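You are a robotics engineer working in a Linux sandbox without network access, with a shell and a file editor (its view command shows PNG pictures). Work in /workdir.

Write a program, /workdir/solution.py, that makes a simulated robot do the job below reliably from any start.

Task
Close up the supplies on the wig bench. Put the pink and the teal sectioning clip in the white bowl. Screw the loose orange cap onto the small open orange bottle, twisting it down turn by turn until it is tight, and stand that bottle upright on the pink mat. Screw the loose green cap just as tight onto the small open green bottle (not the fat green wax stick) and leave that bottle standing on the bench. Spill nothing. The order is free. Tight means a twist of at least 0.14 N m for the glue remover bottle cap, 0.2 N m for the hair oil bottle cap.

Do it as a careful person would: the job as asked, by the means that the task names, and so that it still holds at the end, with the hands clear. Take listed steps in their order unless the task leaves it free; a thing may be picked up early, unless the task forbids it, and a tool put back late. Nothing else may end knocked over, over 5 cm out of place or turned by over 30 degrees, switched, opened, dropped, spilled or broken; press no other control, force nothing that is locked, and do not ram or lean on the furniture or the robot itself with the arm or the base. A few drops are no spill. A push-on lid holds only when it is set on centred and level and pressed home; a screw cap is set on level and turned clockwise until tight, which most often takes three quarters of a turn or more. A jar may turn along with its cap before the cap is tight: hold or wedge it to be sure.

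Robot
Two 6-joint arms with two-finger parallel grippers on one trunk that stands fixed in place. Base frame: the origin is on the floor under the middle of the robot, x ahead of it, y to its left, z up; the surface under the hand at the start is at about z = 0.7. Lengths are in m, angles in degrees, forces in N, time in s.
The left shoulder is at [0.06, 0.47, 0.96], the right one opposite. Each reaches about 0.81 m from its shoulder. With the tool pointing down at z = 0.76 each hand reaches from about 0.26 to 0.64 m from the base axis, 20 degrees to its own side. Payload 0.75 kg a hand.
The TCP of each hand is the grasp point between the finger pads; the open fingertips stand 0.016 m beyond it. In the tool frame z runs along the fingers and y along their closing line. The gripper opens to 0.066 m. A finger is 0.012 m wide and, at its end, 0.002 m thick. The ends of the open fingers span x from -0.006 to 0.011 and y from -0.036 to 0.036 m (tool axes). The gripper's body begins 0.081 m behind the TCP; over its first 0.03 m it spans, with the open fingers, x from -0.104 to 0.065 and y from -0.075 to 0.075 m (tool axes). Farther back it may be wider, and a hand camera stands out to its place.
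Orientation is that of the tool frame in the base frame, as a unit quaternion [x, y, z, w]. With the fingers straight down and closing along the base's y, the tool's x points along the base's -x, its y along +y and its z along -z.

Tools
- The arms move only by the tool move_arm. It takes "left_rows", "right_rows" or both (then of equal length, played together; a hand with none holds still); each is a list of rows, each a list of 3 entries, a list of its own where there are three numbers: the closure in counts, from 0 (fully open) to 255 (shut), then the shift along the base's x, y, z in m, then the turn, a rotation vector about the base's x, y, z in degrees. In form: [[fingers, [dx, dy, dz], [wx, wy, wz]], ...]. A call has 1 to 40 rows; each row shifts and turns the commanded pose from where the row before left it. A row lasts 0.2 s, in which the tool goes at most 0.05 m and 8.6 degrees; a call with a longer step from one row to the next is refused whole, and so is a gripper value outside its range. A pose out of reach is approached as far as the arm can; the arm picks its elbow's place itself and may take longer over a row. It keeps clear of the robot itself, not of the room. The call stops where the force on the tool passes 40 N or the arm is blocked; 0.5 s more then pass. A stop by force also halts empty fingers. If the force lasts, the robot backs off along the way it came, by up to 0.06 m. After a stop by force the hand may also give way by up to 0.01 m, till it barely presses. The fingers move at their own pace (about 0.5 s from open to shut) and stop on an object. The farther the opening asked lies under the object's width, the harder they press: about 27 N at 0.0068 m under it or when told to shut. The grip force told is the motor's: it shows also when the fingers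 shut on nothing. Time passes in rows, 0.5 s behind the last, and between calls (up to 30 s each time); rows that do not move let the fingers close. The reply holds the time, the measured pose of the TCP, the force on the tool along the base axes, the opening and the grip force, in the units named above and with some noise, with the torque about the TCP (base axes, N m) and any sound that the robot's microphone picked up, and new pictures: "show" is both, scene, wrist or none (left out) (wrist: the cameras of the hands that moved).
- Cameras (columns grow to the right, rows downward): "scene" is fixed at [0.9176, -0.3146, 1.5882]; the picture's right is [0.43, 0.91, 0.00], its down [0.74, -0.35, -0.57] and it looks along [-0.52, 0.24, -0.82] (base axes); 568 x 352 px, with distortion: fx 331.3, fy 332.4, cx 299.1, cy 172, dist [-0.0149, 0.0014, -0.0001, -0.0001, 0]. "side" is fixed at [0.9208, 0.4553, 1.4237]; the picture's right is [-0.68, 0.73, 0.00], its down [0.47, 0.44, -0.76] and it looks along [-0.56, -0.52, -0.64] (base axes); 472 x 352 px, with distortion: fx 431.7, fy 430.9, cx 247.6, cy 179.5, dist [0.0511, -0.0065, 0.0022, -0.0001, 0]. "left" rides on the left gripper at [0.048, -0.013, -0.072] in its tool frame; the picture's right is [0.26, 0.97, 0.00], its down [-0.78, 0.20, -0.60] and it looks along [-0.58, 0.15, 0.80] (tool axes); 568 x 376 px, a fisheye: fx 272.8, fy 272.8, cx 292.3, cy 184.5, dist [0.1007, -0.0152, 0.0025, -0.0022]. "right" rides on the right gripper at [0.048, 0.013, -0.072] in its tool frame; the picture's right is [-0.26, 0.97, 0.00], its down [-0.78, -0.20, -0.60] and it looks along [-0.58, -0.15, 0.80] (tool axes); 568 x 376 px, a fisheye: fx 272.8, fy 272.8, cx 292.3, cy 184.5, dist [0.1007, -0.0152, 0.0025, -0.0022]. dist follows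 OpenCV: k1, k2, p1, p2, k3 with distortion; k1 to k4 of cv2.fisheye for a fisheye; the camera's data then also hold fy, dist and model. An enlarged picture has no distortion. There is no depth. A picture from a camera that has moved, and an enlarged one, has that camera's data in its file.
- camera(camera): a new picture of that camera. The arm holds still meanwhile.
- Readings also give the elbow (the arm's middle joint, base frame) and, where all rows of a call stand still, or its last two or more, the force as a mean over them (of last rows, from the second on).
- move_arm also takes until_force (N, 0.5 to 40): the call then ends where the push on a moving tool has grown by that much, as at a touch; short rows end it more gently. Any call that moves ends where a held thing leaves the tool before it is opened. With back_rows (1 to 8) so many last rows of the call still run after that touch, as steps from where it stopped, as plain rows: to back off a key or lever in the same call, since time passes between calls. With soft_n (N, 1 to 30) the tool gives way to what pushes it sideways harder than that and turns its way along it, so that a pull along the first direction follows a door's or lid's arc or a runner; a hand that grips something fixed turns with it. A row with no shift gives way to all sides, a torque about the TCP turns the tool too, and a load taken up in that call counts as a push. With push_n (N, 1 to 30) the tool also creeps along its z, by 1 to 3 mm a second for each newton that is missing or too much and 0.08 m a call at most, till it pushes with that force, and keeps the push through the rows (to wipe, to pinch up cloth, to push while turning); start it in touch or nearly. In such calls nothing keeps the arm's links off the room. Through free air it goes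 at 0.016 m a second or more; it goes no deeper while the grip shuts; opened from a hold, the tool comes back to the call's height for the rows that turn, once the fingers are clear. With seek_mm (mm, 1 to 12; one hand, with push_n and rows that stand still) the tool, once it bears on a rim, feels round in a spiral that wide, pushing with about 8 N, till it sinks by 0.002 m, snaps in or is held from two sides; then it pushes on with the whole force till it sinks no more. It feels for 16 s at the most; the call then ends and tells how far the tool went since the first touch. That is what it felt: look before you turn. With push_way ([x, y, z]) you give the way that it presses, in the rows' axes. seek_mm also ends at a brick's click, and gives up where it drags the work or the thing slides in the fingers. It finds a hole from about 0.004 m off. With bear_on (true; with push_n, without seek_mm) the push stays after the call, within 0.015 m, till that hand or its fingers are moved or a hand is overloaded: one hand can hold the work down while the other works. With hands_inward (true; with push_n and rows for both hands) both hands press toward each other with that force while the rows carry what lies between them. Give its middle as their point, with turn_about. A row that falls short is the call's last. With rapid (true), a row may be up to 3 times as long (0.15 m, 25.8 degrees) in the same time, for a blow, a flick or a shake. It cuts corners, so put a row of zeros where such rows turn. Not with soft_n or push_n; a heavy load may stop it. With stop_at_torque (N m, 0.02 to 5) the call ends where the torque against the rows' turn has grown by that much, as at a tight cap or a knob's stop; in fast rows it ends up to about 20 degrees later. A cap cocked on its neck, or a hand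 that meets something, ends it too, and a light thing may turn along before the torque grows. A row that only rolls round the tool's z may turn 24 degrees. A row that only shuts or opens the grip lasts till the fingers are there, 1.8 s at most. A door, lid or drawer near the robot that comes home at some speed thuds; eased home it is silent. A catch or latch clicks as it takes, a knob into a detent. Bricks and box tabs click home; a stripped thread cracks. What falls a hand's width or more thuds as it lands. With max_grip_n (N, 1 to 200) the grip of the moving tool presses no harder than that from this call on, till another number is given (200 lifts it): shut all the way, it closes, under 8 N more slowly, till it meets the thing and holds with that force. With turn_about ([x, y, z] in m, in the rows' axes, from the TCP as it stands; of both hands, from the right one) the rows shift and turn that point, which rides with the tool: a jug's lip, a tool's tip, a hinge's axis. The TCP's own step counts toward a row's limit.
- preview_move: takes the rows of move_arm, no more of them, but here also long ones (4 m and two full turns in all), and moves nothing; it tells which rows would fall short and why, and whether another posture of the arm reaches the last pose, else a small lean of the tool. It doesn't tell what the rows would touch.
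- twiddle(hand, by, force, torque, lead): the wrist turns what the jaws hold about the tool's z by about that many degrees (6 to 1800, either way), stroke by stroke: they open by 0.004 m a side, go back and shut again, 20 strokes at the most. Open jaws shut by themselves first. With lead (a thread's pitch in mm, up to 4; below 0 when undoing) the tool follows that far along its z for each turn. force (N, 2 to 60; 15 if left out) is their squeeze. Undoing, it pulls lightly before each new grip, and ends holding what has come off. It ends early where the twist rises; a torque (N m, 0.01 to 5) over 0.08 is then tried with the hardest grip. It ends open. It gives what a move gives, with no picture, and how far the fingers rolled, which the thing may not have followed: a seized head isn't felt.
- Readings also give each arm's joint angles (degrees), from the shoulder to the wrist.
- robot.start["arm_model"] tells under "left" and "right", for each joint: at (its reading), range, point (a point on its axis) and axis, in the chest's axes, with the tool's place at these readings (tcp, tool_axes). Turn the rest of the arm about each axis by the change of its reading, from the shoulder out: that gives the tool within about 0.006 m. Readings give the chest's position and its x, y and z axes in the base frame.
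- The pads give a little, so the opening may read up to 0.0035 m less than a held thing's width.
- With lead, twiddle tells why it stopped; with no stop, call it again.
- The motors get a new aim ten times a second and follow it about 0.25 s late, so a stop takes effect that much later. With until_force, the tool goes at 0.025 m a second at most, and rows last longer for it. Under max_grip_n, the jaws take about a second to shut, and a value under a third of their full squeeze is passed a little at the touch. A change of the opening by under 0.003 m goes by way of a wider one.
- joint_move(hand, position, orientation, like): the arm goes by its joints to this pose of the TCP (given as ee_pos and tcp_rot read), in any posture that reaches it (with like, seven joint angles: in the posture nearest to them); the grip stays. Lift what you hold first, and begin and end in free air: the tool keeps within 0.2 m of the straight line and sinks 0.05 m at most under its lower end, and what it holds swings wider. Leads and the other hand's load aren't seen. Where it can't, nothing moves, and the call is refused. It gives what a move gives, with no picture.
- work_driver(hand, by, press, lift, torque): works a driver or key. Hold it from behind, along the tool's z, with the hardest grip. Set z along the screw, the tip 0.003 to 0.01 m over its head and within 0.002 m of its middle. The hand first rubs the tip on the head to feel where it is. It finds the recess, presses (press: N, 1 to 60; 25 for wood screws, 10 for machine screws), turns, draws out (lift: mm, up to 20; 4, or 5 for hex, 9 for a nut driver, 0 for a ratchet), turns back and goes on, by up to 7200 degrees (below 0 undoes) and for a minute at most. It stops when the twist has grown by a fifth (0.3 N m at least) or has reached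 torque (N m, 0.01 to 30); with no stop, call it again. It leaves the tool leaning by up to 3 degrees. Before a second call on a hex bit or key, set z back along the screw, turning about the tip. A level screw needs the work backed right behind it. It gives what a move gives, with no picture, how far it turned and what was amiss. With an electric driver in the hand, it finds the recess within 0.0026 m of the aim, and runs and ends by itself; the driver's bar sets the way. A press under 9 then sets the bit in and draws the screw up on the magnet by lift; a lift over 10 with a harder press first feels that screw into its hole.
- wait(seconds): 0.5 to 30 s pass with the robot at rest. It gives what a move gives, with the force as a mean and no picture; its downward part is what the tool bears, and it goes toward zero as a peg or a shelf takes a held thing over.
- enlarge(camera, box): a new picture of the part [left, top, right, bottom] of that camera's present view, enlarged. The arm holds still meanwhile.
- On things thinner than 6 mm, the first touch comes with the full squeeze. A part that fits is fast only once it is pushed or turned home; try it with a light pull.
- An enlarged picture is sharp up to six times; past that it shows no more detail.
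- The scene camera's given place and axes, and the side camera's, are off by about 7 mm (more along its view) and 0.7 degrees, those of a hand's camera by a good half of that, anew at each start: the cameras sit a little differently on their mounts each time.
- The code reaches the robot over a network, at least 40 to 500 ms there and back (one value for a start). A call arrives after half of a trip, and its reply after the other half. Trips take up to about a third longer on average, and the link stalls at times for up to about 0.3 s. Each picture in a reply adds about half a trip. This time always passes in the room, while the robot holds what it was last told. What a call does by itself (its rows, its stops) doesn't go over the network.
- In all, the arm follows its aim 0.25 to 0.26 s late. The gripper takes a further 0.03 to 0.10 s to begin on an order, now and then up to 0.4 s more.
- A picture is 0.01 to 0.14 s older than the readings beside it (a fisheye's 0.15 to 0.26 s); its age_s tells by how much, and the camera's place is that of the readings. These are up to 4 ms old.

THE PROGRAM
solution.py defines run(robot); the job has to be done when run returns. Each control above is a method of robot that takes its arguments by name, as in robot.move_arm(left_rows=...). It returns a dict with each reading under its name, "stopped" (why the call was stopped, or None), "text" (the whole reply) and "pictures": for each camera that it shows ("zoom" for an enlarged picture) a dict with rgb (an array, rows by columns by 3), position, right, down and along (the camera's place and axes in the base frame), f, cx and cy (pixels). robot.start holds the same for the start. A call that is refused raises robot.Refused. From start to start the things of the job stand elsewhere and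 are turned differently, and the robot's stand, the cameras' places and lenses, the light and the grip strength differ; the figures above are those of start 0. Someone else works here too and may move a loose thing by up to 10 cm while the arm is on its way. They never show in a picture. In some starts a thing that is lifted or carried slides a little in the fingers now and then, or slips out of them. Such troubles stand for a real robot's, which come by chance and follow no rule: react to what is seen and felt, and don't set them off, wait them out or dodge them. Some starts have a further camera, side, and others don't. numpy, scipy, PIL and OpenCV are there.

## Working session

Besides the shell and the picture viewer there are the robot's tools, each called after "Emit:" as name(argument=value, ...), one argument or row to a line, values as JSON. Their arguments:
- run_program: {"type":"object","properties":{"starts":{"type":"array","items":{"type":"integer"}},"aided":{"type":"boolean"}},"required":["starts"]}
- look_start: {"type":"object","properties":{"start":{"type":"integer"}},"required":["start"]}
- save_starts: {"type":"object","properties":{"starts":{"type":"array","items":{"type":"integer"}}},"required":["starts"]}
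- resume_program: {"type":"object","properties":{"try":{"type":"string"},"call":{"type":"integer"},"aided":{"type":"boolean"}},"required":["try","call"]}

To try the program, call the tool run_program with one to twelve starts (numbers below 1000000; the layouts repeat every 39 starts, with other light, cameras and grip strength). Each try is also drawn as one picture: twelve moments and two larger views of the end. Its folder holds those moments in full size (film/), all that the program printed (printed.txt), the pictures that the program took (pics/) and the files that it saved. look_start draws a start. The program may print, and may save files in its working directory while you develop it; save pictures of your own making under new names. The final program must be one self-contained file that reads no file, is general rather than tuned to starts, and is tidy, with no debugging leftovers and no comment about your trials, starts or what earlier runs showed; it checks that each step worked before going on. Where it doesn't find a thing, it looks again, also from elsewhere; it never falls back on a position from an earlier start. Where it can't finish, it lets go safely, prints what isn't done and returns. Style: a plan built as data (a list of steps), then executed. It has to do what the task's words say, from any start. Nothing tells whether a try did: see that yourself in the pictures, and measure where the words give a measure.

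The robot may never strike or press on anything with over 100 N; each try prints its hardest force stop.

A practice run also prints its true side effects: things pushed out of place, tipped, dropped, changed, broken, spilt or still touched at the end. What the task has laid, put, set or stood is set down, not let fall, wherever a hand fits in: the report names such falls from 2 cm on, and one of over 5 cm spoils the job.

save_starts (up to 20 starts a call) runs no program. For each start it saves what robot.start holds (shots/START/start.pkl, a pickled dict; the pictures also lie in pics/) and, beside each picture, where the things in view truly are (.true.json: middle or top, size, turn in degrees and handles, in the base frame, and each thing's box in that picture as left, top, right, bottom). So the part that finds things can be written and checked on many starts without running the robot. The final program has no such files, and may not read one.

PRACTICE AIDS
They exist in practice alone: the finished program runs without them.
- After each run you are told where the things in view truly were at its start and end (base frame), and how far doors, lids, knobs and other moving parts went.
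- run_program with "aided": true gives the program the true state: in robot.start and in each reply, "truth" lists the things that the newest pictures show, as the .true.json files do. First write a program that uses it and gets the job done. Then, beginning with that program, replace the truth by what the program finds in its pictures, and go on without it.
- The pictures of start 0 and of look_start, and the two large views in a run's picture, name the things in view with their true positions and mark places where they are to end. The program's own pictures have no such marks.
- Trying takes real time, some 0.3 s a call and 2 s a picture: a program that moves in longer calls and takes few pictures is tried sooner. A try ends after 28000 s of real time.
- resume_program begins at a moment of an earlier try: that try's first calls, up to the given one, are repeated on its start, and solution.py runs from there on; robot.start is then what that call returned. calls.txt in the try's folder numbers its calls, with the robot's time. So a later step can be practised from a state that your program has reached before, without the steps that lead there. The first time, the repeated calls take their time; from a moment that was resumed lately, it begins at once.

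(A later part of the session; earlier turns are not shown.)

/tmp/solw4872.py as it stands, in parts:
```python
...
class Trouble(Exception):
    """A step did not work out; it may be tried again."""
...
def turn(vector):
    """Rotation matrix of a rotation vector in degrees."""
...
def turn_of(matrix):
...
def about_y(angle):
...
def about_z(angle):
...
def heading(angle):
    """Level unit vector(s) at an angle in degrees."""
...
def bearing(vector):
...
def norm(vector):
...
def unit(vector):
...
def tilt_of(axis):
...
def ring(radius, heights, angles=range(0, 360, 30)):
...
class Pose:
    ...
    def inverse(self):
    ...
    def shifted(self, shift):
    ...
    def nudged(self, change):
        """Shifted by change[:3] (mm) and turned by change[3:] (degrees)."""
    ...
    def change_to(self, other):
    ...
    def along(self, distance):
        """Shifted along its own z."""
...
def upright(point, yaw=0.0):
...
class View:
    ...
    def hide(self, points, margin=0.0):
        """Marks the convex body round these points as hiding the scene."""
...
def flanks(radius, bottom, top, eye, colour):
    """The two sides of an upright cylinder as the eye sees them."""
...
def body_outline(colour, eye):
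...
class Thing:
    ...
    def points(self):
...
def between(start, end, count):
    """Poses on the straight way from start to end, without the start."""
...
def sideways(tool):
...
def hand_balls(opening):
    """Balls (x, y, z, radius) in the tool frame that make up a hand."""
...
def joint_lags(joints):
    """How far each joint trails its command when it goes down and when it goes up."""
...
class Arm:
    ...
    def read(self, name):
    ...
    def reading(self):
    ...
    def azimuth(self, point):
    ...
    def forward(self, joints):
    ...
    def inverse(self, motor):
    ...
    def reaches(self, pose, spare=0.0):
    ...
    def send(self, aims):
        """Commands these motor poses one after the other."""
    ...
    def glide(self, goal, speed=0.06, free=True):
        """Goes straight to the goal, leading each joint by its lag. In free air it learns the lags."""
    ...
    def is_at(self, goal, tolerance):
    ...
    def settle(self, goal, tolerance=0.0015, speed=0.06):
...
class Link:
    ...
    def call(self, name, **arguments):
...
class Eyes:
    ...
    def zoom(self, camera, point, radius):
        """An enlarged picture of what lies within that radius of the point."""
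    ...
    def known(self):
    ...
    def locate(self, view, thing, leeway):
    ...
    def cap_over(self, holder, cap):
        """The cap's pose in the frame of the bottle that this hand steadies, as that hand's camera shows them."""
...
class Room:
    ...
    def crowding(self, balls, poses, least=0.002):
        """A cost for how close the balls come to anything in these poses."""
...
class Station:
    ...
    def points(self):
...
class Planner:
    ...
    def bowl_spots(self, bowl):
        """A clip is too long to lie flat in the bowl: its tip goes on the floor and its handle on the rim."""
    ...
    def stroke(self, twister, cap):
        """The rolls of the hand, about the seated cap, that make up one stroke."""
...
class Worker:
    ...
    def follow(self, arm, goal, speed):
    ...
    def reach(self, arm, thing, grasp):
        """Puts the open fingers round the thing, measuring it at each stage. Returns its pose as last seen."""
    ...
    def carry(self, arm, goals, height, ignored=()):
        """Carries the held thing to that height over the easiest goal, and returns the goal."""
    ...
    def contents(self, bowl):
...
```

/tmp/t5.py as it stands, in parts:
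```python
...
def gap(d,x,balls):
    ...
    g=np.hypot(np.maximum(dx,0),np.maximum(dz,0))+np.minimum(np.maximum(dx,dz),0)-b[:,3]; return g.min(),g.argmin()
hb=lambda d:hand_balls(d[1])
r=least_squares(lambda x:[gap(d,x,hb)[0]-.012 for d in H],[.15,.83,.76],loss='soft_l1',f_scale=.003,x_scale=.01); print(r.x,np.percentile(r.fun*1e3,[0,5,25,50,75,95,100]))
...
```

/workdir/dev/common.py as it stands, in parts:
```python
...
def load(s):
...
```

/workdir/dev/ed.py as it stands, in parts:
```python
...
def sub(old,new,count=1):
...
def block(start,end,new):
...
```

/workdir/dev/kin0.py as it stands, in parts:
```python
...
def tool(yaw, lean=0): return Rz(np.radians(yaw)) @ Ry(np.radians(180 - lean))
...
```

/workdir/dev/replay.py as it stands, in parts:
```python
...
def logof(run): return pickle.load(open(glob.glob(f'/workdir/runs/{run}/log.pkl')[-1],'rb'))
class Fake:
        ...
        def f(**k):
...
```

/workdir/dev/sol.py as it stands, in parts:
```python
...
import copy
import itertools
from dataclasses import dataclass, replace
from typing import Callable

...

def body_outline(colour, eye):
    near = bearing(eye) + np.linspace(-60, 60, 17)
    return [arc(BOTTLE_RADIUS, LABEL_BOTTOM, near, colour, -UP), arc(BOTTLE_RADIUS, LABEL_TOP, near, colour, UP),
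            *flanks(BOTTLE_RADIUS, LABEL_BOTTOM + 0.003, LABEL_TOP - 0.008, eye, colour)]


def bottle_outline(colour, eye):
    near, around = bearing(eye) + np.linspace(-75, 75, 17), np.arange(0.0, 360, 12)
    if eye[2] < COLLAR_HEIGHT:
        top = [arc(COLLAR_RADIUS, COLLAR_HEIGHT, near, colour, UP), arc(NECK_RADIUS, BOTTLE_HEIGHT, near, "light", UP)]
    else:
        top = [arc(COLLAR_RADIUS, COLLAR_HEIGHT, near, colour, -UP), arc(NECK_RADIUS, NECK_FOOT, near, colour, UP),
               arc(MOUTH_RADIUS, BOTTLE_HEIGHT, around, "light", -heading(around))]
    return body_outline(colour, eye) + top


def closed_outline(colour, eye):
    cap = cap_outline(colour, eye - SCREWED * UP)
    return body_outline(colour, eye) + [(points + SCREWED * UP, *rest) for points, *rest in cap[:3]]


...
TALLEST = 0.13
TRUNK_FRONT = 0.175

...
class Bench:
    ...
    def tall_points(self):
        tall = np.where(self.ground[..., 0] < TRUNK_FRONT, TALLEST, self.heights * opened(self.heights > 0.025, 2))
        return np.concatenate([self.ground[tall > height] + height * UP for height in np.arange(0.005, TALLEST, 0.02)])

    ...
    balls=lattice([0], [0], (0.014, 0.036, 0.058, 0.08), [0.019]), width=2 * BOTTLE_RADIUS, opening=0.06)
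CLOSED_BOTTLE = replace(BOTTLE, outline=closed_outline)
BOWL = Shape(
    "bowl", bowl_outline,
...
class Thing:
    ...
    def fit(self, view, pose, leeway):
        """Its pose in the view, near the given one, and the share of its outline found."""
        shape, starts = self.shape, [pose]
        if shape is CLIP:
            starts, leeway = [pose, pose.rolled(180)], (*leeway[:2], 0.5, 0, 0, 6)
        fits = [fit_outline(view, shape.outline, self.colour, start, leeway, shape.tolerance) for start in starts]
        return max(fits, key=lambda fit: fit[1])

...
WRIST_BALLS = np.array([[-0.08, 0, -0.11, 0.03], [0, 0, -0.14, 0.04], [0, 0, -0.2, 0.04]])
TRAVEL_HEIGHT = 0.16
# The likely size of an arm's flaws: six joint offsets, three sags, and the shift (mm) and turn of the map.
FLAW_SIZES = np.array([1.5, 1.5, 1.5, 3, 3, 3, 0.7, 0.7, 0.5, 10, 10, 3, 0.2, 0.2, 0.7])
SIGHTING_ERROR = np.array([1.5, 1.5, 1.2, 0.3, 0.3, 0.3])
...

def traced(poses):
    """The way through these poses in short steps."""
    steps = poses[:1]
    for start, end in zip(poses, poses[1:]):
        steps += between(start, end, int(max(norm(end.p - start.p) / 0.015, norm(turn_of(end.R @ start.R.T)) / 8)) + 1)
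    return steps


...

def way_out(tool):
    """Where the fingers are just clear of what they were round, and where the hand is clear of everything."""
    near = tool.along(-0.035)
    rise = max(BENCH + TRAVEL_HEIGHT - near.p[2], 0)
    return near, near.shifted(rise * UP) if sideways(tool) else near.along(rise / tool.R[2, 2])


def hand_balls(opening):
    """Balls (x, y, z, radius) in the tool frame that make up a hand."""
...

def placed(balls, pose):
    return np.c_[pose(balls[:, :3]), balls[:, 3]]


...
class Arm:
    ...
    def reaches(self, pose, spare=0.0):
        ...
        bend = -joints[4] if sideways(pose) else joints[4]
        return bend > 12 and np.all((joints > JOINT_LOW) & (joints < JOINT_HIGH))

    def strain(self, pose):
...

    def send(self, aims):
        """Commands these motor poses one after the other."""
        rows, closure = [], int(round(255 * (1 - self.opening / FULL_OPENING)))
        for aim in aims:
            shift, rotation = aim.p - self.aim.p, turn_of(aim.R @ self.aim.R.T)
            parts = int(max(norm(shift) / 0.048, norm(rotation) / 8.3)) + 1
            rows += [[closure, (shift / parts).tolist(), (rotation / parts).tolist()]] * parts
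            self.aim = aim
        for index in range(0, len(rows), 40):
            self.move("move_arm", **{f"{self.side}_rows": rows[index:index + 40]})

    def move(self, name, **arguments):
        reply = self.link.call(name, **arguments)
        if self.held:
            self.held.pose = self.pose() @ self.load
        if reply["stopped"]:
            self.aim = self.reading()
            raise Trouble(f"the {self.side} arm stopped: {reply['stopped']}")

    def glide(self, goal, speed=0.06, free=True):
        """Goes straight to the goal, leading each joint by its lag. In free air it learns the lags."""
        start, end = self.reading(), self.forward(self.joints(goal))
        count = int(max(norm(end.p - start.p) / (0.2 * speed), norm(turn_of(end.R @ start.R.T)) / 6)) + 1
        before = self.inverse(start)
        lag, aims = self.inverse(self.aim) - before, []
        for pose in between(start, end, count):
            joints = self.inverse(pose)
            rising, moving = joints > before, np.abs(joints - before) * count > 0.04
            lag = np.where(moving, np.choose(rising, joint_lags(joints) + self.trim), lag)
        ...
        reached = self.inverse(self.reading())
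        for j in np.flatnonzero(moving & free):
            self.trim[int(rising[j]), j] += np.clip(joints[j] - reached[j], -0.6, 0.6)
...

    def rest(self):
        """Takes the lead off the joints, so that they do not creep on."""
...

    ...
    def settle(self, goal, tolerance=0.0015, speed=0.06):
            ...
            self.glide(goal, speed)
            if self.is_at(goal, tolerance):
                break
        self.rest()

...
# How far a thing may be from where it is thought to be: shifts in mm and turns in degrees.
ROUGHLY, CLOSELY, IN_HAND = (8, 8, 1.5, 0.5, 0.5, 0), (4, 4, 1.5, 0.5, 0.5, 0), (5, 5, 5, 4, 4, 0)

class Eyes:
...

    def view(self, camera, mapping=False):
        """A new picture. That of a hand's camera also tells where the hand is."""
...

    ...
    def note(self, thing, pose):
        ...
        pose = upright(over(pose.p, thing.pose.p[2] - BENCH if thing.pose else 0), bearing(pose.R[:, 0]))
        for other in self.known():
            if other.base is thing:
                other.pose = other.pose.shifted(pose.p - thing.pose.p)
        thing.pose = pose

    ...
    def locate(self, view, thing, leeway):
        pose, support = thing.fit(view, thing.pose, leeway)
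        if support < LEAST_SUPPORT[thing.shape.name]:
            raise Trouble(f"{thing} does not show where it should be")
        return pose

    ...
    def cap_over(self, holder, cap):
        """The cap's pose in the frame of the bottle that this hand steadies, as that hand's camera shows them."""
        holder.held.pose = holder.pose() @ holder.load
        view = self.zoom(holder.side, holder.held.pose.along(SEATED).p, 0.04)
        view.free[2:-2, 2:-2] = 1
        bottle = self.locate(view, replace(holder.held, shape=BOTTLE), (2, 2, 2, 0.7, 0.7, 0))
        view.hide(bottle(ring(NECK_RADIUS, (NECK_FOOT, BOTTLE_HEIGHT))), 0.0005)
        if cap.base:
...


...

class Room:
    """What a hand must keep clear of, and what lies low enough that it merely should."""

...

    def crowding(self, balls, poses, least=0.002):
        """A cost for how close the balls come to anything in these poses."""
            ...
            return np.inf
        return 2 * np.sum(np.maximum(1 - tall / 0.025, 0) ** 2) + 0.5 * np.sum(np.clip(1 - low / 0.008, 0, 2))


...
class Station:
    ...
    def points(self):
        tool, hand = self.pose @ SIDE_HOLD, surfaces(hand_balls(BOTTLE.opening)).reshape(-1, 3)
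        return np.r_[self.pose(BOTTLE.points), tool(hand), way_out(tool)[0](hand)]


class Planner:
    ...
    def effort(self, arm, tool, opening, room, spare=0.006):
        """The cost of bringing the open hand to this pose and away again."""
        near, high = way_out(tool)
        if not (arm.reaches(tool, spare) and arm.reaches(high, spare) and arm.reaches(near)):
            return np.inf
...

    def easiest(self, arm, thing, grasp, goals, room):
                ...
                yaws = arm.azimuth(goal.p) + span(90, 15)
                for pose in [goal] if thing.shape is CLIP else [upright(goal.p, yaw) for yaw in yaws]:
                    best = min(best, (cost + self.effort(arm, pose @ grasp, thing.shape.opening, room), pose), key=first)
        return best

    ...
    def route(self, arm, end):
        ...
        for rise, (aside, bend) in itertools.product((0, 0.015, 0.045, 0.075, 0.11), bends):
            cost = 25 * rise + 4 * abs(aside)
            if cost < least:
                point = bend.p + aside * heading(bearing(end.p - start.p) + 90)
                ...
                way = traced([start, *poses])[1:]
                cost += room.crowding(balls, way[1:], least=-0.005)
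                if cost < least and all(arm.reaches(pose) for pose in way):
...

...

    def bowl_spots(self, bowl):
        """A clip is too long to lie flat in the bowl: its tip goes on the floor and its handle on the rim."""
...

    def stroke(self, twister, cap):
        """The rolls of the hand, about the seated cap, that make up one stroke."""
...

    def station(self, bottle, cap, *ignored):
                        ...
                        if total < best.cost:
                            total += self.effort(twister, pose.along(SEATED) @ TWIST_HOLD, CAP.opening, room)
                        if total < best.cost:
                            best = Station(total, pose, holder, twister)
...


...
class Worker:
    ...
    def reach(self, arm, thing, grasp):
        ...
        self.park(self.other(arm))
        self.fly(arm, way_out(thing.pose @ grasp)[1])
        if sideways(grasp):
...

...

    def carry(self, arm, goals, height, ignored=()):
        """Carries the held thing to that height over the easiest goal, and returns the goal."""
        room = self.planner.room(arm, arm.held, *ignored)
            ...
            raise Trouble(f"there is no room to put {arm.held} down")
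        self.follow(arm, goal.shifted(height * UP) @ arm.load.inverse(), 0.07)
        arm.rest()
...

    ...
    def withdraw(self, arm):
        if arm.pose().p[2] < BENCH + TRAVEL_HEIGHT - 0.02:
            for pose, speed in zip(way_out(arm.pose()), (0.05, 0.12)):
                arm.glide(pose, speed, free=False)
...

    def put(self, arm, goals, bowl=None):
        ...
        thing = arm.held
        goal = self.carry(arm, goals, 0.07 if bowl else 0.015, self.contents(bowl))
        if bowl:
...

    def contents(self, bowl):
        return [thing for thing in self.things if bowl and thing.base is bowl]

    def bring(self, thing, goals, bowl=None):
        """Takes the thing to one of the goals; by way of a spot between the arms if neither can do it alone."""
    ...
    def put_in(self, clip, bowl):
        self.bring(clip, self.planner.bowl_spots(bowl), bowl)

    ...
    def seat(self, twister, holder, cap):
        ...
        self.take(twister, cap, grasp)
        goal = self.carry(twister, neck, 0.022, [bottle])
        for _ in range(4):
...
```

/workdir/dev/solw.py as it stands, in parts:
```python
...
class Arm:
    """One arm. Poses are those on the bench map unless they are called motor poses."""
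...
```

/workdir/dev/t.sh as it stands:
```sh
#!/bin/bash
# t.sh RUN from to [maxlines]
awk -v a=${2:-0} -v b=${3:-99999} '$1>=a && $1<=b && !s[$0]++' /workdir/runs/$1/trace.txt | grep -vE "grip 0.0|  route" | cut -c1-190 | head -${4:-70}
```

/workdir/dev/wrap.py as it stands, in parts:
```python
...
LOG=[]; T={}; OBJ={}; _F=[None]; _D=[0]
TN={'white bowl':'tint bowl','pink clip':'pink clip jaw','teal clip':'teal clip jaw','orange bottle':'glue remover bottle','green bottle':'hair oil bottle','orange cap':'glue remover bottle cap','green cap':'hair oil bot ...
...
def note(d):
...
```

```bash
cd /workdir && sed -i 's/hb=lambda d:hand_balls(d\[1\])/hb=lambda d:hand_balls(.066)/; s/\[:16\]/[:6]/' /tmp/t5.py && python /tmp/t5.py && cat >> /tmp/t5.py <<'E'
# commanded poses of the runs against the model
for run in ('018_start1','020_start1','020_start0','020_start12'):
    aim={}; L=logof(run); out_=[]
    rd=lambda d,s:Pose(np.array(d[s+'_ee_pos']),Rotation.from_quat(d[s+'_tcp_rot']).as_matrix())
    for s in('left','right'): aim[s]=rd(L[0][2],s)
    for i,(n,k,d) in enumerate(L):
        for s in('left','right'):
            if n=='joint_move' and k['hand']==s: aim[s]=Pose(np.array(k['position']),Rotation.from_quat(k['orientation']).as_matrix())
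            g=[]
            for c,sh,ro in k.get(s+'_rows',[]):
                aim[s]=Pose(aim[s].p+sh,turn(ro)@aim[s].R); g.append((gap((aim[s],0),r.x,hb),gap((aim[s],0),r.x,lambda _:hand_balls(d[s+'_width']))[0]))
            if g and (min(g)[0][0]<.008 or 'out of reach' in d['text']): out_.append('%d:%.0f/%.0f(%d)%s'%(i,min(g)[0][0]*1e3,min(x[1] for x in g)*1e3,min(g)[0][1],'X'*('out of reach' in d['text'])))
            if g and d['stopped']: aim[s]=rd(d,s)
    print(run,*out_[:40])
E
python /tmp/t5.py | tail -4
```

```text
[ 0.161  0.821 -0.29 ] [-16.908 -11.093  -3.51    0.153   2.853   5.761   9.744]
0 [0.003 0.001 0.011 0.006] 44 [-1.7  1.3  2.7  4.4  6.4]
1 [0.003 0.004 0.    0.008] 22 [0.5 1.6 2.6 3.8 5.3]
2 [ 0.002  0.008 -0.015  0.013] 29 [-2.9  1.6  2.8  3.8  6.2]
3 [ 0.     0.013 -0.032  0.018] 32 [-5.8 -2.1  0.8  3.3  6. ]
4 [-0.003  0.02  -0.055  0.026] 122 [-16.3  -4.   -1.    1.5   9.7]
5 [ 0.048  0.01  -0.08   0.022] 79 [-13.4  -6.8  -3.9  -1.5   7.5]
6 [ 0.     0.055 -0.1    0.025] 24 [-2.9 -1.   0.7  2.7  6. ]
16 [-0.08  0.   -0.11  0.03] 19 [-16.9 -11.   -8.6  -2.5   6.9]
17 [ 0.    0.   -0.14  0.04] 1 [-0.2 -0.2 -0.2 -0.2 -0.2]
9.7 4 right [ 0.211 -0.001  0.784] [ 0.95 -0.28  0.12] 0.066
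8.3 4 right [ 0.197 -0.114  0.779] [0.98 0.06 0.19] 0.0
7.9 4 left [0.226 0.246 0.791] [ 0.89  0.43 -0.11] 0.0
7.7 4 right [ 0.223 -0.22   0.776] [0.89 0.45 0.07] 0.03235294117647059
7.5 5 right [ 0.208 -0.104  0.777] [0.98 0.18 0.11] 0.0
7.1 4 left [0.194 0.164 0.779] [ 0.99 -0.    0.16] 0.03235294117647059
018_start1 86:10/10(5)X 576:48/67(12)X 661:50/69(12)X
020_start1 89:8/8(5)X 142:16/24(4)X 173:15/24(4)X 207:15/15(6)X
020_start0
020_start12
```

```bash
cd /workdir && cat > dev/aims.py <<'E'
import sys,re; sys.path.insert(0,'/workdir/dev')
from replay import *
def aims(run):
    """yields (i, side, name, aim pose, reading pose, reply, first aim)"""
    aim={}; L=logof(run)
    rd=lambda d,s:Pose(np.array(d[s+'_ee_pos']),Rotation.from_quat(d[s+'_tcp_rot']).as_matrix())
    A={s:Arm(types.SimpleNamespace(readings=L[0][2]),s) for s in('left','right')}
    for s in A: aim[s]=rd(L[0][2],s)
    for i,(n,k,d) in enumerate(L):
        for s in A:
            hit=False
            if n=='joint_move' and k['hand']==s: aim[s]=Pose(np.array(k['position']),Rotation.from_quat(k['orientation']).as_matrix()); hit=True
            for c,sh,ro in k.get(s+'_rows',[]): aim[s]=Pose(aim[s].p+sh,turn(ro)@aim[s].R); hit=True
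            if hit and d['stopped']: aim[s]=rd(d,s)
            if hit: yield i,A[s],n,aim[s],rd(d,s),d
if __name__=='__main__':
    R=[list(map(int,r.split('-'))) for r in sys.argv[2:]]; q0=0
    for i,a,n,aim,r,d in aims(sys.argv[1]):
        if any(x<=i<=y for x,y in R):
            q=a.inverse(r); l=joint_lags(q)
            print(i,a.side[0],n[:5],'q',q.round(1),'lag',(a.inverse(aim)-q).round(1),'model',l[:,[1,2,4]].T.round(1).tolist(),'Fz',d[a.side+'_ft_force'][2],'X'*('out of reach' in d['text']))
E
python dev/aims.py 020_start1 84-101 136-143; python - <<'E'
import pickle
L=pickle.load(open('/workdir/runs/020_start1/log.pkl','rb'))
print([l for l in L[142][2]['text'].split('\n') if 'reach' in l],len(L[142][1]['right_rows']))
L=pickle.load(open('/workdir/runs/018_start1/log.pkl','rb'))
print([l for l in L[576][2]['text'].split('\n') if 'reach' in l])
E
```

```text
84 r move_ q [ 43.3  30.6 125.4  25.8  20.9  -2.7] lag [ 0.3  0.2  0.2 -0.3  0.3  0.2] model [[-2.6, -0.0], [-0.8, 0.2], [-0.3, 0.2]] Fz 9.6 
85 r move_ q [ 43.3  30.6 125.4  25.8  20.9  -2.6] lag [ 0.1 -1.2 -0.2 -0.2  0.1 -0. ] model [[-2.6, -0.0], [-0.8, 0.2], [-0.3, 0.2]] Fz -0.5 
87 r move_ q [ 43.4  30.6 125.4  26.   20.8  -2.7] lag [ 0.  -1.1 -0.2 -0.4  0.3  0.2] model [[-2.6, -0.0], [-0.8, 0.2], [-0.3, 0.2]] Fz 0.9 
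88 r move_ q [ 48.7  25.3 135.7  35.   15.1  -7.3] lag [ 0.4 -2.   0.5  1.5 -0.2 -1.3] model [[-2.5, 0.0], [-0.8, 0.2], [-0.3, 0.2]] Fz -10.5 
89 r move_ q [ 48.8  25.  135.7  34.4  15.2  -6.5] lag [ 0.2 -4.8  0.9 -5.4  2.5  5.5] model [[-2.5, 0.0], [-0.8, 0.2], [-0.3, 0.2]] Fz -12.7 X
90 r move_ q [ 46.5  53.4  61.   -5.1  89.8 -22.2] lag [ 0.4 -2.3  0.6 -0.8  1.1 -0. ] model [[-2.9, -0.3], [-1.0, 0.1], [-0.1, 0.3]] Fz 3.7 
91 r move_ q [ 67.2  46.8  71.4 -12.5  93.4 -36.7] lag [ 0.7 -4.6  1.  -0.7  1.3 -0.3] model [[-2.8, -0.2], [-1.0, 0.0], [-0.0, 0.4]] Fz -9.0 
92 r move_ q [ 67.7  46.1  71.9 -11.7  93.4 -37. ] lag [ 0.6 -4.5  0.8 -0.2  1.4 -0.2] model [[-2.8, -0.2], [-1.0, 0.0], [-0.0, 0.4]] Fz -6.5 
93 r move_ q [ 67.6  46.   71.9 -11.6  93.  -36.8] lag [ 0.3 -2.1  0.2 -0.4  1.   0.2] model [[-2.8, -0.2], [-1.0, 0.0], [-0.0, 0.4]] Fz 3.3 
95 r move_ q [ 67.6  45.4  71.1 -11.6  94.9 -37.2] lag [ 0.4 -4.5  0.2 -0.5  1.3 -0.1] model [[-2.8, -0.2], [-1.0, 0.0], [-0.0, 0.4]] Fz -8.8 
96 r move_ q [ 57.4  26.3 102.9  -1.3  68.  -29.1] lag [ 0.1 -4.3  0.6 -0.4  1.6  0.2] model [[-2.5, -0.1], [-0.9, 0.1], [-0.1, 0.3]] Fz -5.3 
97 r move_ q [ 44.4  10.5 128.6  11.5  45.8 -32.2] lag [ 0.1 -4.4  0.3 -0.8  2.1  1.1] model [[-2.1, 0.0], [-0.8, 0.1], [-0.2, 0.3]] Fz -6.5 
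98 r move_ q [ 44.2  28.6 129.3  20.   29.  -42.5] lag [ 0.2 -2.6  0.2 -1.9  1.6  2.2] model [[-2.5, 0.1], [-0.8, 0.1], [-0.2, 0.3]] Fz 8.0 
99 r move_ q [ 44.3  29.2 129.   20.7  28.5 -43.6] lag [ 0.4 -2.7  0.5 -1.3  1.4  1.6] model [[-2.5, 0.1], [-0.8, 0.1], [-0.2, 0.3]] Fz 8.2 
100 r move_ q [ 44.4  29.  128.9  20.9  28.3 -43.9] lag [ 0.5 -4.7  0.7 -2.   1.7  2.3] model [[-2.5, 0.1], [-0.8, 0.1], [-0.2, 0.3]] Fz -9.9 
101 r move_ q [ 44.5  28.9 129.   20.3  28.1 -43.1] lag [ 0.1 -4.6  1.  -1.8  1.9  2.1] model [[-2.5, 0.1], [-0.8, 0.1], [-0.2, 0.3]] Fz -11.1 
136 l move_ q [23.2  1.5 97.6 -0.8 91.4  1.5] lag [ 0.1 -0.9 -0.5  0.   0.1  0.1] model [[-1.9, -0.0], [-0.9, 0.1], [-0.2, 0.3]] Fz -4.9 
137 r joint q [ 52.8   5.  126.3  -4.7  49.1 -16.1] lag [ 0.1 -2.   0.4  0.2 -0.7 -0.2] model [[-2.0, 0.0], [-0.8, 0.1], [-0.2, 0.3]] Fz -5.1 
138 r move_ q [ 52.8   5.  126.3  -4.7  49.  -15.9] lag [-0.  -1.  -0.3  0.1  0.1 -0.2] model [[-2.0, 0.0], [-0.8, 0.1], [-0.2, 0.3]] Fz -3.5 
141 r move_ q [ 52.9   4.9 126.4  -4.7  49.  -16. ] lag [-0.1 -0.9 -0.4  0.1  0.1 -0.1] model [[-2.0, 0.0], [-0.8, 0.1], [-0.2, 0.3]] Fz -3.8 
142 r move_ q [ 53.2  19.6 129.2  -5.1  31.  -14.5] lag [-0.   3.2 -0.9  0.1 -3.1 -0. ] model [[-2.3, 0.0], [-0.8, 0.2], [-0.3, 0.2]] Fz 6.4 X
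143 r move_ q [ 53.1  19.7 129.4  -4.9  30.7 -14.8] lag [ 0.   3.1 -1.1 -0.1 -2.8  0.3] model [[-2.3, 0.0], [-0.8, 0.2], [-0.3, 0.2]] Fz 5.9 
["right hand out of reach, approached as far as the arm can: row 8 (row 8: the arm would meet the robot's body; short by 0.004 m and 0.0 degrees)"] 10
['right hand out of reach, approached as far as the arm can: row 1 (row 1: joint 6 at its end (1 is at the shoulder); short by 0.001 m and 4.0 degrees)']
```

```bash
cd /workdir; dev/t.sh 020_start1 207 236 30 | cut -c1-170; python dev/aims.py 020_start1 212-220; SRC=runs/020_start0/solution.py python dev/replay.py 020_start0 49 246 259 433 610 550 >/dev/null
```

```text
207    !! move_arm None right hand out of reach, approached as far as the arm can: row 6 (row 6: the arm would meet the robot's body; short by 0.005 m and 0.0 degrees)
210    settle (0.2580 -0.2217 0.7187 y64 l0) -> None right e[-0.6 -1.2  0.7] 0.7 
211    fit (0.2558 -0.2262 0.7000 y64 t0) [6] -> [(0.2554 -0.2261 0.7001 y64 t0) 0.863] right teal clip true [0.251, -0.236, 0.712] yNone tNone 
212    grip 0 -> None right w0.014 f26.0 
212   > put right [19] white bowl
212    > carry right [19] 0.07 [pink clip]
218    fit (0.2313 -0.0871 0.7000 y-0 t0) [6] -> [(0.2300 -0.0828 0.7009 y-0 t0) 0.896] right white bowl true [0.226, -0.095, 0.729] y-77.0 t0 
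219    XX settle (0.2199 -0.0955 0.7590 y-30 l-30) 0.002 0.04 the right hand met something
219  > start_over
219   > put right [3514]
219    > carry right [3514] 0.015 []
220     !! move_arm stopped in row 7 (right hand): the held thing left the tool; the commanded pose is now the measured one stopped in row 7 (right hand): the held thing 
220     XX carry right [3514] 0.015 [] the right arm stopped: stopped in row 7 (right hand): the held thing left the tool; the commanded pose is now the measured one
227   > look_round
228    view scene -> _  
229    view left -> _ 0.90 [ 0.4  1.1 -0.   0.1 -0.  -0.1] > [ 0.4  1.1  0.1  0.  -0.  -0.1]  
230    view right -> _ 0.86 [ 0.7 -0.3  0.4  0.2  0.1 -0.1] > [ 0.7 -0.2  0.4  0.2  0.1 -0.1]  
230    candidates [_ _ _] <27673> -> [[0.604 (0.2370 -0.0780 0.7000 y0 t0)] [0.381 (0.2910 -0.0420 0.7000 y0 t0)]]  
231    fit (0.2910 -0.0420 0.7000 y0 t0) [6] -> [(0.2957 -0.0505 0.6996 y0 t0) 0.227] right white bowl true [0.222, -0.091, 0.729] y-71.0 t0 
232    fit (0.4980 0.2352 0.7000 y-0 t0) [6] -> [(0.4982 0.2348 0.7014 y-0 t0) 1] left orange bottle true [0.488, 0.221, 0.746] y-58.0 t0 
232    candidates [_ _ _] <41331> -> []  
233    fit (0.6012 0.1930 0.7000 y-0 t0) [6] -> [(0.6017 0.1923 0.7005 y-0 t0) 1] left orange cap true [0.59, 0.18, 0.708] y-90.0 t0 
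233    candidates [_ _ _] <37875> -> [[0.414 (0.5940 0.1140 0.7000 y0 t0)]]  
234    fit (0.2075 -0.0806 0.7000 y-29 t0) [6] -> [(0.2075 -0.0806 0.7000 y-29 t0) 0] scene teal clip true [0.209, -0.079, 0.741] yNone tNone 
234    candidates [_ _ _] <25949> -> [[0.476 (0.2070 -0.0300 0.7000 y80 t0)]]  
235    fit (0.2070 -0.0300 0.7000 y80 t0) [6] -> [(0.2055 -0.0322 0.7000 y-97 t0) 0.496] right teal clip true [0.209, -0.079, 0.741] yNone tNone 
236    fit (0.2070 -0.0300 0.7000 y80 t0) [6] -> [(0.2095 -0.0394 0.6999 y83 t0) 0.827] scene teal clip true [0.209, -0.079, 0.741] yNone tNone 
236    snags_in (0.2095 -0.0394 0.6999 y83 t0) -> <19>  
236    shows_inside pink clip -> True true [0.231, -0.09, 0.739] yNone tNone 
212 r move_ q [ 52.8  29.3 128.3  -4.6  23.2 -14.7] lag [-0.2 -0.9 -0.2  0.1 -0.9 -0.2] model [[-2.5, 0.0], [-0.8, 0.1], [-0.2, 0.3]] Fz -3.8 
213 r move_ q [ 52.8  22.3 128.8  -4.7  28.7 -14.9] lag [-0.1 -1.1  0.2  0.2 -0.7 -0.1] model [[-2.4, 0.0], [-0.8, 0.2], [-0.3, 0.2]] Fz -12.9 
214 r move_ q [43.6 43.7 80.  19.9 66.2 45.6] lag [-0.2 -0.1 -0.   0.6 -0.8 -0.3] model [[-2.8, -0.3], [-0.9, 0.1], [-0.2, 0.3]] Fz 3.3 
215 r move_ q [ 52.8  26.6 108.3  31.3  55.5  56.8] lag [ 1.1 -2.   0.6  1.2 -0.7 -0.5] model [[-2.5, -0.1], [-0.9, 0.1], [-0.2, 0.3]] Fz -9.6 
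216 r move_ q [ 53.1  26.3 109.   31.5  54.7  57.2] lag [ 1.4 -1.9  0.4  1.5 -0.1 -1.3] model [[-2.5, -0.1], [-0.9, 0.1], [-0.2, 0.3]] Fz -11.7 
217 r move_ q [ 53.1  26.3 109.   31.2  54.8  57.9] lag [ 0.4 -0.8  0.   0.7 -0.4 -1.3] model [[-2.5, -0.1], [-0.9, 0.1], [-0.2, 0.3]] Fz -6.3 
219 r move_ q [ 54.   33.9 108.1  36.8  48.8  50.9] lag [ 1.5  2.  -0.3  0.6 -0.5 -2. ] model [[-2.6, -0.1], [-0.9, 0.1], [-0.2, 0.3]] Fz 17.6 
220 r move_ q [ 55.4  24.5 107.6  31.7  55.7  58. ] lag [0. 0. 0. 0. 0. 0.] model [[-2.4, -0.1], [-0.9, 0.1], [-0.2, 0.3]] Fz 6.3 
```

View /workdir/view/a.png

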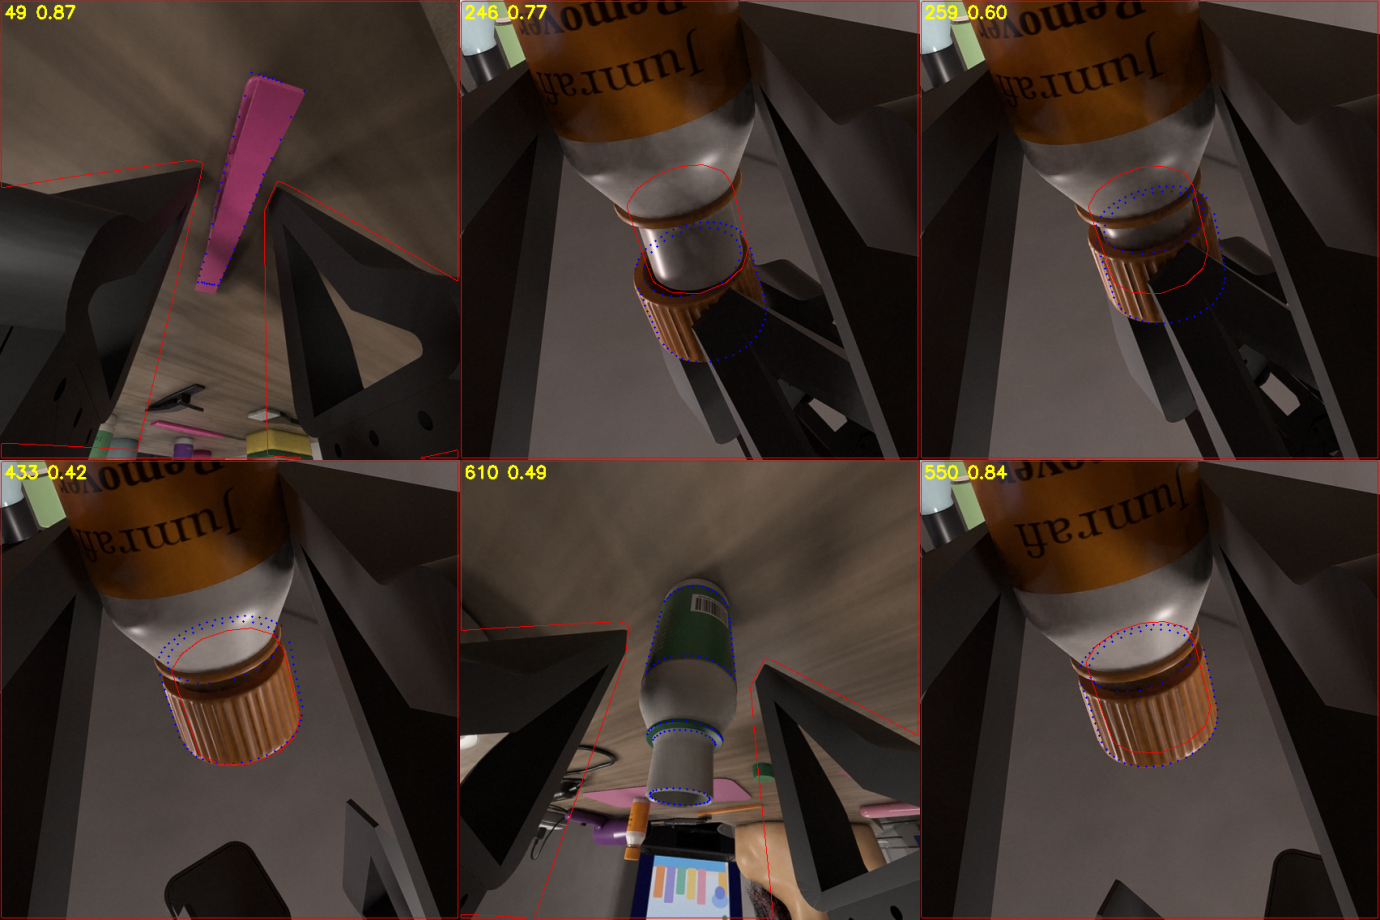

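```bash
cd /workdir && python - <<'E'
import sys; sys.path.insert(0,'dev')
from ed import *
sub('import itertools\n','import itertools\nimport re\n')
# outlines
block('def body_outline','def closed_outline','''def body_outline(colour, eye):
    near = bearing(eye) + np.linspace(-60, 60, 17)
    return [arc(BOTTLE_RADIUS, LABEL_BOTTOM, near, colour, -UP), arc(BOTTLE_RADIUS, LABEL_TOP, near, colour, UP),
            *flanks(BOTTLE_RADIUS, LABEL_BOTTOM + 0.003, LABEL_TOP - 0.008, eye, colour),
            arc(COLLAR_RADIUS, COLLAR_HEIGHT, bearing(eye) + np.linspace(-75, 75, 17), colour,
                UP if eye[2] < COLLAR_HEIGHT else -UP)]


def bottle_outline(colour, eye):
    near, around = bearing(eye) + np.linspace(-75, 75, 17), np.arange(0.0, 360, 12)
    if eye[2] < COLLAR_HEIGHT:
        return body_outline(colour, eye) + [arc(NECK_RADIUS, BOTTLE_HEIGHT, near, "light", UP)]
    return body_outline(colour, eye) + [arc(NECK_RADIUS, NECK_FOOT, near, colour, UP),
                                        arc(MOUTH_RADIUS, BOTTLE_HEIGHT, around, "light", -heading(around))]


''')
sub('CLOSED_BOTTLE = replace(BOTTLE, outline=closed_outline)\n','CLOSED_BOTTLE, BOTTLE_BODY = replace(BOTTLE, outline=closed_outline), replace(BOTTLE, outline=body_outline)\n')
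sub('(*leeway[:2], 0.5, 0, 0, 6)','(*leeway[:3], 0, 0, 6)')
sub('(8, 8, 1.5, 0.5, 0.5, 0), (4, 4, 1.5, 0.5, 0.5, 0)','(8, 8, 1.5, 0.5, 0.5, 0), (4, 4, 2.5, 0.5, 0.5, 0)')
sub('''        if support < LEAST_SUPPORT[thing.shape.name]:
            raise''','''        if support < 0.75 * LEAST_SUPPORT[thing.shape.name]:
            raise''')
block('        holder.held.pose = holder.pose() @ holder.load\n','        view.hide(bottle(ring(NECK','''        view = self.zoom(holder.side, holder.held.pose.along(SEATED).p, 0.04)
        view.free[2:-2, 2:-2] = 1
        bottle = self.locate(view, replace(holder.held, shape=BOTTLE_BODY if cap.base else BOTTLE), (2, 2, 2, 0.7, 0.7, 0))
''')
# arm
sub('''def way_out(tool):
    """Where the fingers are just clear of what they were round, and where the hand is clear of everything."""
    near = tool.along(-0.035)
    rise = max(BENCH + TRAVEL_HEIGHT - near.p[2], 0)
    return near, near.shifted(rise * UP) if sideways(tool) else near.along(rise / tool.R[2, 2])


''','')
sub('''        return bend > 12 and np.all((joints > JOINT_LOW) & (joints < JOINT_HIGH))
''','''        if bend < 12 or np.any((joints < JOINT_LOW) | (joints > JOINT_HIGH)):
            return False
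        x, _, z, radius = placed(OPEN_HAND, self.forward(joints)).T
        return np.all(np.hypot(np.maximum(x - TRUNK_FRONT, 0), np.maximum(z - TRUNK_TOP, 0)) > radius + TRUNK_MARGIN)

    def way_out(self, tool):
        """Where the fingers are just clear of what they were round, and where the hand is clear of everything."""
        near = tool.along(-0.035)
        rise = max(BENCH + TRAVEL_HEIGHT - near.p[2], 0)
        high = near.shifted(rise * UP) if sideways(tool) else near.along(rise / tool.R[2, 2])
        wrist = high.along(-HAND).p - self.shoulder
        return near, high.shifted(-unit(wrist) * np.clip(norm(wrist) - 0.58, 0, 0.015))
''')
sub('''def placed(balls, pose):''','''OPEN_HAND = hand_balls(FULL_OPENING)


def placed(balls, pose):''')
sub('TRUNK_FRONT = 0.175','TRUNK_FRONT, TRUNK_TOP, TRUNK_MARGIN = 0.161, 0.821, 0.017')
sub('self.ground[..., 0] < TRUNK_FRONT, TALLEST','self.ground[..., 0] < TRUNK_FRONT + TRUNK_MARGIN, TALLEST')
block('    def send(self, aims):','    def glide(','''    def send(self, aims):
        """Commands these motor poses one after the other, as far as the arm can follow."""
        steps, closure = [self.aim], int(round(255 * (1 - self.opening / FULL_OPENING)))
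        for aim in aims:
            steps += between(steps[-1], aim, strides(steps[-1], aim, 0.048, 8.3))
        for index in range(0, len(steps) - 1, 40):
            part = steps[index:index + 41]
            changes = [start.change_to(end) for start, end in zip(part, part[1:])]
            rows = [[closure, (change[:3] / 1000).tolist(), change[3:].tolist()] for change in changes]
            self.aim = part[-1]
            short = SHORTFALL.search(self.move("move_arm", **{f"{self.side}_rows": rows}))
            if short:
                row = int(short[1]) - 1
                sizes = norm(changes[row].reshape(2, 3))
                missing = sizes @ [1000 * float(short[2]), float(short[3])] / (sizes @ sizes + 1e-9)
                self.aim = part[row].nudged(changes[row] * max(1 - missing, 0))
                return

    def move(self, name, **arguments):
        reply = self.link.call(name, **arguments)
        if self.held:
            self.held.pose = self.pose() @ self.load
        if reply["stopped"]:
            self.aim = self.reading()
            raise Trouble(f"the {self.side} arm {reply['stopped'].split(';')[0]}")
        return reply["text"]

''')
sub('TRAVEL_HEIGHT = 0.16\n','''TRAVEL_HEIGHT = 0.16
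SHORTFALL = re.compile(r"out of reach.*?row (\\d+).*?short by ([\\d.]+) m and ([\\d.]+) degrees")
''')
sub('''def traced(poses):''','''def strides(start, end, shift, angle):
    """How many steps it takes from start to end, with no more than that shift and that angle in each."""
    return int(max(norm(end.p - start.p) / shift, norm(turn_of(end.R @ start.R.T)) / angle)) + 1


def traced(poses):''')
sub('int(max(norm(end.p - start.p) / 0.015, norm(turn_of(end.R @ start.R.T)) / 8)) + 1)','strides(start, end, 0.015, 8))')
sub('int(max(norm(end.p - start.p) / (0.2 * speed), norm(turn_of(end.R @ start.R.T)) / 6)) + 1','strides(start, end, 0.2 * speed, 6)')
sub('for j in np.flatnonzero(moving & free):','for j in np.flatnonzero(moving & (free and not self.bears())):')
sub('''    def rest(self):''','''    def bears(self):
        """Whether more pushes up on the hand than the joints' friction accounts for."""
        return self.read("ft_force")[2] > 17

    def rest(self):''')
sub('''            if self.is_at(goal, tolerance):
                break''','''            if self.is_at(goal, tolerance) or self.bears():
                break''')
# planner
sub('tool(hand), way_out(tool)[0](hand)]','tool(hand), tool.along(-0.035)(hand)]')
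sub('''        near, high = way_out(tool)
        if not (arm.reaches(tool, spare) and arm.reaches(high, spare) and arm.reaches(near)):''','''        near, high = arm.way_out(tool)
        if not (arm.reaches(tool, spare) and arm.reaches(near, spare) and arm.reaches(high)):''')
sub('pose.along(SEATED) @ TWIST_HOLD, CAP.opening, room)\n                        if','pose.along(SEATED) @ TWIST_HOLD, CAP.opening, room, 0.012)\n                        if')
sub('way_out(thing.pose @ grasp)','arm.way_out(thing.pose @ grasp)',0)
sub('zip(way_out(arm.pose())','zip(arm.way_out(arm.pose())')
sub('def crowding(self, balls, poses, least=0.002):','def crowding(self, balls, poses, least=0.002, headroom=0.008):')
sub('1 - low / 0.008','1 - low / headroom')
sub('''            cost = 25 * rise + 4 * abs(aside)
''','''            cost = 10 * rise + 15 * max(lowest + rise - end.p[2], 0) + 6 * abs(aside)
''')
sub('cost += room.crowding(balls, way[1:], least=-0.005)','cost += 0.3 * sum(room.crowding(balls, [pose], -0.005, 0.03) for pose in way[1:])')
sub('''                for pose in [goal] if thing.shape is CLIP else [upright(goal.p, yaw) for yaw in yaws]:
''','''                poses = [goal] if thing.shape is CLIP else [upright(goal.p, yaw) for yaw in yaws]
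                for pose in poses if tilt_of(goal.R[:, 2]) < 10 or arm.reaches(hover(goal) @ grasp, 0.006) else ():
''')
sub('''class Room:''','''def hover(goal):
    """Where a thing is brought, level, before it is lowered to the goal."""
    return upright(goal.p + (0.018 + 0.0006 * tilt_of(goal.R[:, 2])) * UP, bearing(goal.R[:, 0]))


class Room:''')
block('    def bowl_spots(','    def stroke(','''    def bowl_spots(self, clip, bowl):
        """A clip is too long to lie flat in the bowl: its tip goes on the floor and its handle on the rim."""
        leaning = [Pose(np.array([-0.015, aside, 0.036]), about_y(29)) for aside in (-0.016, -0.011, 0.011, 0.016)]
        goals = [(60 * abs(pose.p[1]), upright(bowl.pose.p, yaw) @ pose) for yaw in range(0, 360, 15) for pose in leaning]
        for other in self.eyes.contents(bowl):
            lying = cKDTree(other.points())
            goals = [(cost, goal) for cost, goal in goals if lying.query(goal(CLIP.balls[:, :3]))[0].min() > 0.01]
        room = self.room(clip, bowl, *self.eyes.contents(bowl))
        return [(cost + room.crowding(CLIP.balls, [goal, hover(goal)]), goal) for cost, goal in goals]

''')
sub('''    def view(self, camera, mapping=False):''','''    def contents(self, base):
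        return [thing for thing in self.things if base and thing.base is base]

    def view(self, camera, mapping=False):''')
sub('''        for other in self.known():
            if other.base is thing:
                other.pose = other.pose.shifted(pose.p - thing.pose.p)
''','''        for other in self.contents(thing):
            other.pose = other.pose.shifted(pose.p - thing.pose.p)
''')
# worker
sub('''    def contents(self, bowl):
        return [thing for thing in self.things if bowl and thing.base is bowl]

''','')
sub('self.contents(bowl)','self.eyes.contents(bowl)',0)
sub('self.planner.bowl_spots(bowl)','self.planner.bowl_spots(clip, bowl)')
sub('''    def carry(self, arm, goals, height, ignored=()):
        """Carries the held thing to that height over the easiest goal, and returns the goal."""''','''    def carry(self, arm, goals, ignored=()):
        """Carries the held thing over the easiest goal, and returns that goal."""''')
sub('goal.shifted(height * UP) @ arm.load.inverse(), 0.07)','hover(goal) @ arm.load.inverse(), 0.07)')
sub('self.carry(arm, goals, 0.07 if bowl else 0.015, ','self.carry(arm, goals, ')
sub('self.carry(twister, neck, 0.022, [bottle])','self.carry(twister, neck, [bottle])')
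E
cat > exp/e9.py <<'E'

import sys as _s
def run(robot):
    LOG.clear(); LOG.append(('start',{},robot.start)); note(robot.start); _F[0]=open('trace.txt','w')
    class U(_pk.Unpickler):
        def find_class(s,m,n): return globals()[n] if m=='solw' else super().find_class(m,n)
    W=U(open('/workdir/cache/W705.pkl','rb')).load(); tw,ho=W.arms; link=tw.link; link.robot=robot; link.readings=robot.start
    cap,bottle=tw.held,ho.held; cap.shape=CAP; bottle.shape=BOTTLE
    R=about_z(bearing(cap.pose.R[:,0])); g=np.random.default_rng(1); rad=heading(tw.azimuth(cap.pose.p)); tan=np.cross(UP,rad)
    def rel():
        link.call('enlarge',camera='right',box=[250,200,350,300]); a,b=T[TN['green cap']],T[TN['green bottle']]; d=np.array(a['centre'])-b['centre']+[0,0,.0385]
        return '(%.1f %.1f %.0f) t%s/%s b%s'%(d@rad*1e3,d@tan*1e3,d[2]*1e3,a['tilt'],b['tilt'],b['centre'])
    at=lambda h,o=0: Pose(bottle.pose.along(h).p+o,R)@tw.load.inverse()
    try:
      for k,mode in enumerate('AAAAAABBBBBBSSSS'):
        for _ in range(2):
            tw.settle(at(.109)); seen=W.eyes.cap_over(ho,cap); tw.load=tw.pose().inverse()@Pose(bottle.pose(seen.p),cap.pose.R)
            if norm(seen.p[:2])<.002: break
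        o=[(0,0),(-2,0),(2,0),(0,2),(0,-2),(-1,0)][k%6]
        tw.settle(at(.096,(o[0]*rad+o[1]*tan)/1e3),.001,.04); s0=rel(); z=[]
        if mode=='S':
            d=link.call('move_arm',left_rows=[[255,[0,0,0],[0,0,0]]]*10,push_n=6,seek_mm=5)
            z=[round((tw.pose()@tw.load).p[2]*1e3-bottle.pose.p[2]*1e3,1)]
            print([l for l in d['text'].split('\n') if not l.startswith(('left_','right_','chest','truth'))])
            s1=rel(); q0=tw.inverse(tw.reading())
            tw.send([tw.aim.shifted(.05*UP)]); print('lag',(tw.inverse(tw.aim)-tw.inverse(tw.reading())).round(1),(tw.inverse(tw.reading())-q0).round(1))
            q=tw.inverse(tw.reading()); tw.aim=tw.forward(q+np.choose(q>q0,joint_lags(q)))
        else:
            tw.glide(tw.pose().shifted(-.001*UP),free=False); a=tw.aim; amp={'A':(.5,1.4),'B':(.9,2.2)}[mode]
            for c in range(4):
                aims=[]
                for j in range(1,9):
                    u=(c*8+j)/32; v=(amp[0]+(amp[1]-amp[0])*u)*heading(j*45.)
                    aims.append(a.along(-HAND).nudged(np.r_[0,0,-16*u,v]).along(HAND))
                tw.send(aims); z.append(round((cap.pose.p[2]-bottle.pose.p[2])*1e3,1))
            tw.send([a.shifted(-.016*UP)]); s1=rel()
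        print(mode,o,s0,'>',np.array(z),s1)
    finally: _pk.dump(LOG,open('log.pkl','wb'))
E
cat src/*.py dev/wrap.py exp/e9.py > solution.py; python -m py_compile solution.py; sed -n '704,707p' runs/020_start0/calls.txt | cut -c1-100; grep -n -i refus runs/020_start0/calls.txt | cut -c1-100;  grep -c . runs/020_start0/calls.txt; python -c "
import pickle;L=pickle.load(open('runs/020_start0/log.pkl','rb'));print(len(L),[(i,L[i][0],L[i][2].get('clock')) for i in range(702,708)])"
```

```text
704 931.1 s move_arm
705 931.3 s enlarge
706 933.1 s move_arm
707 934.2 s move_arm
1028
1029 [(702, 'enlarge', None), (703, 'move_arm', 930.2), (704, 'move_arm', 931.1), (705, 'enlarge', None), (706, 'move_arm', 933.1), (707, 'move_arm', 934.2)]
```

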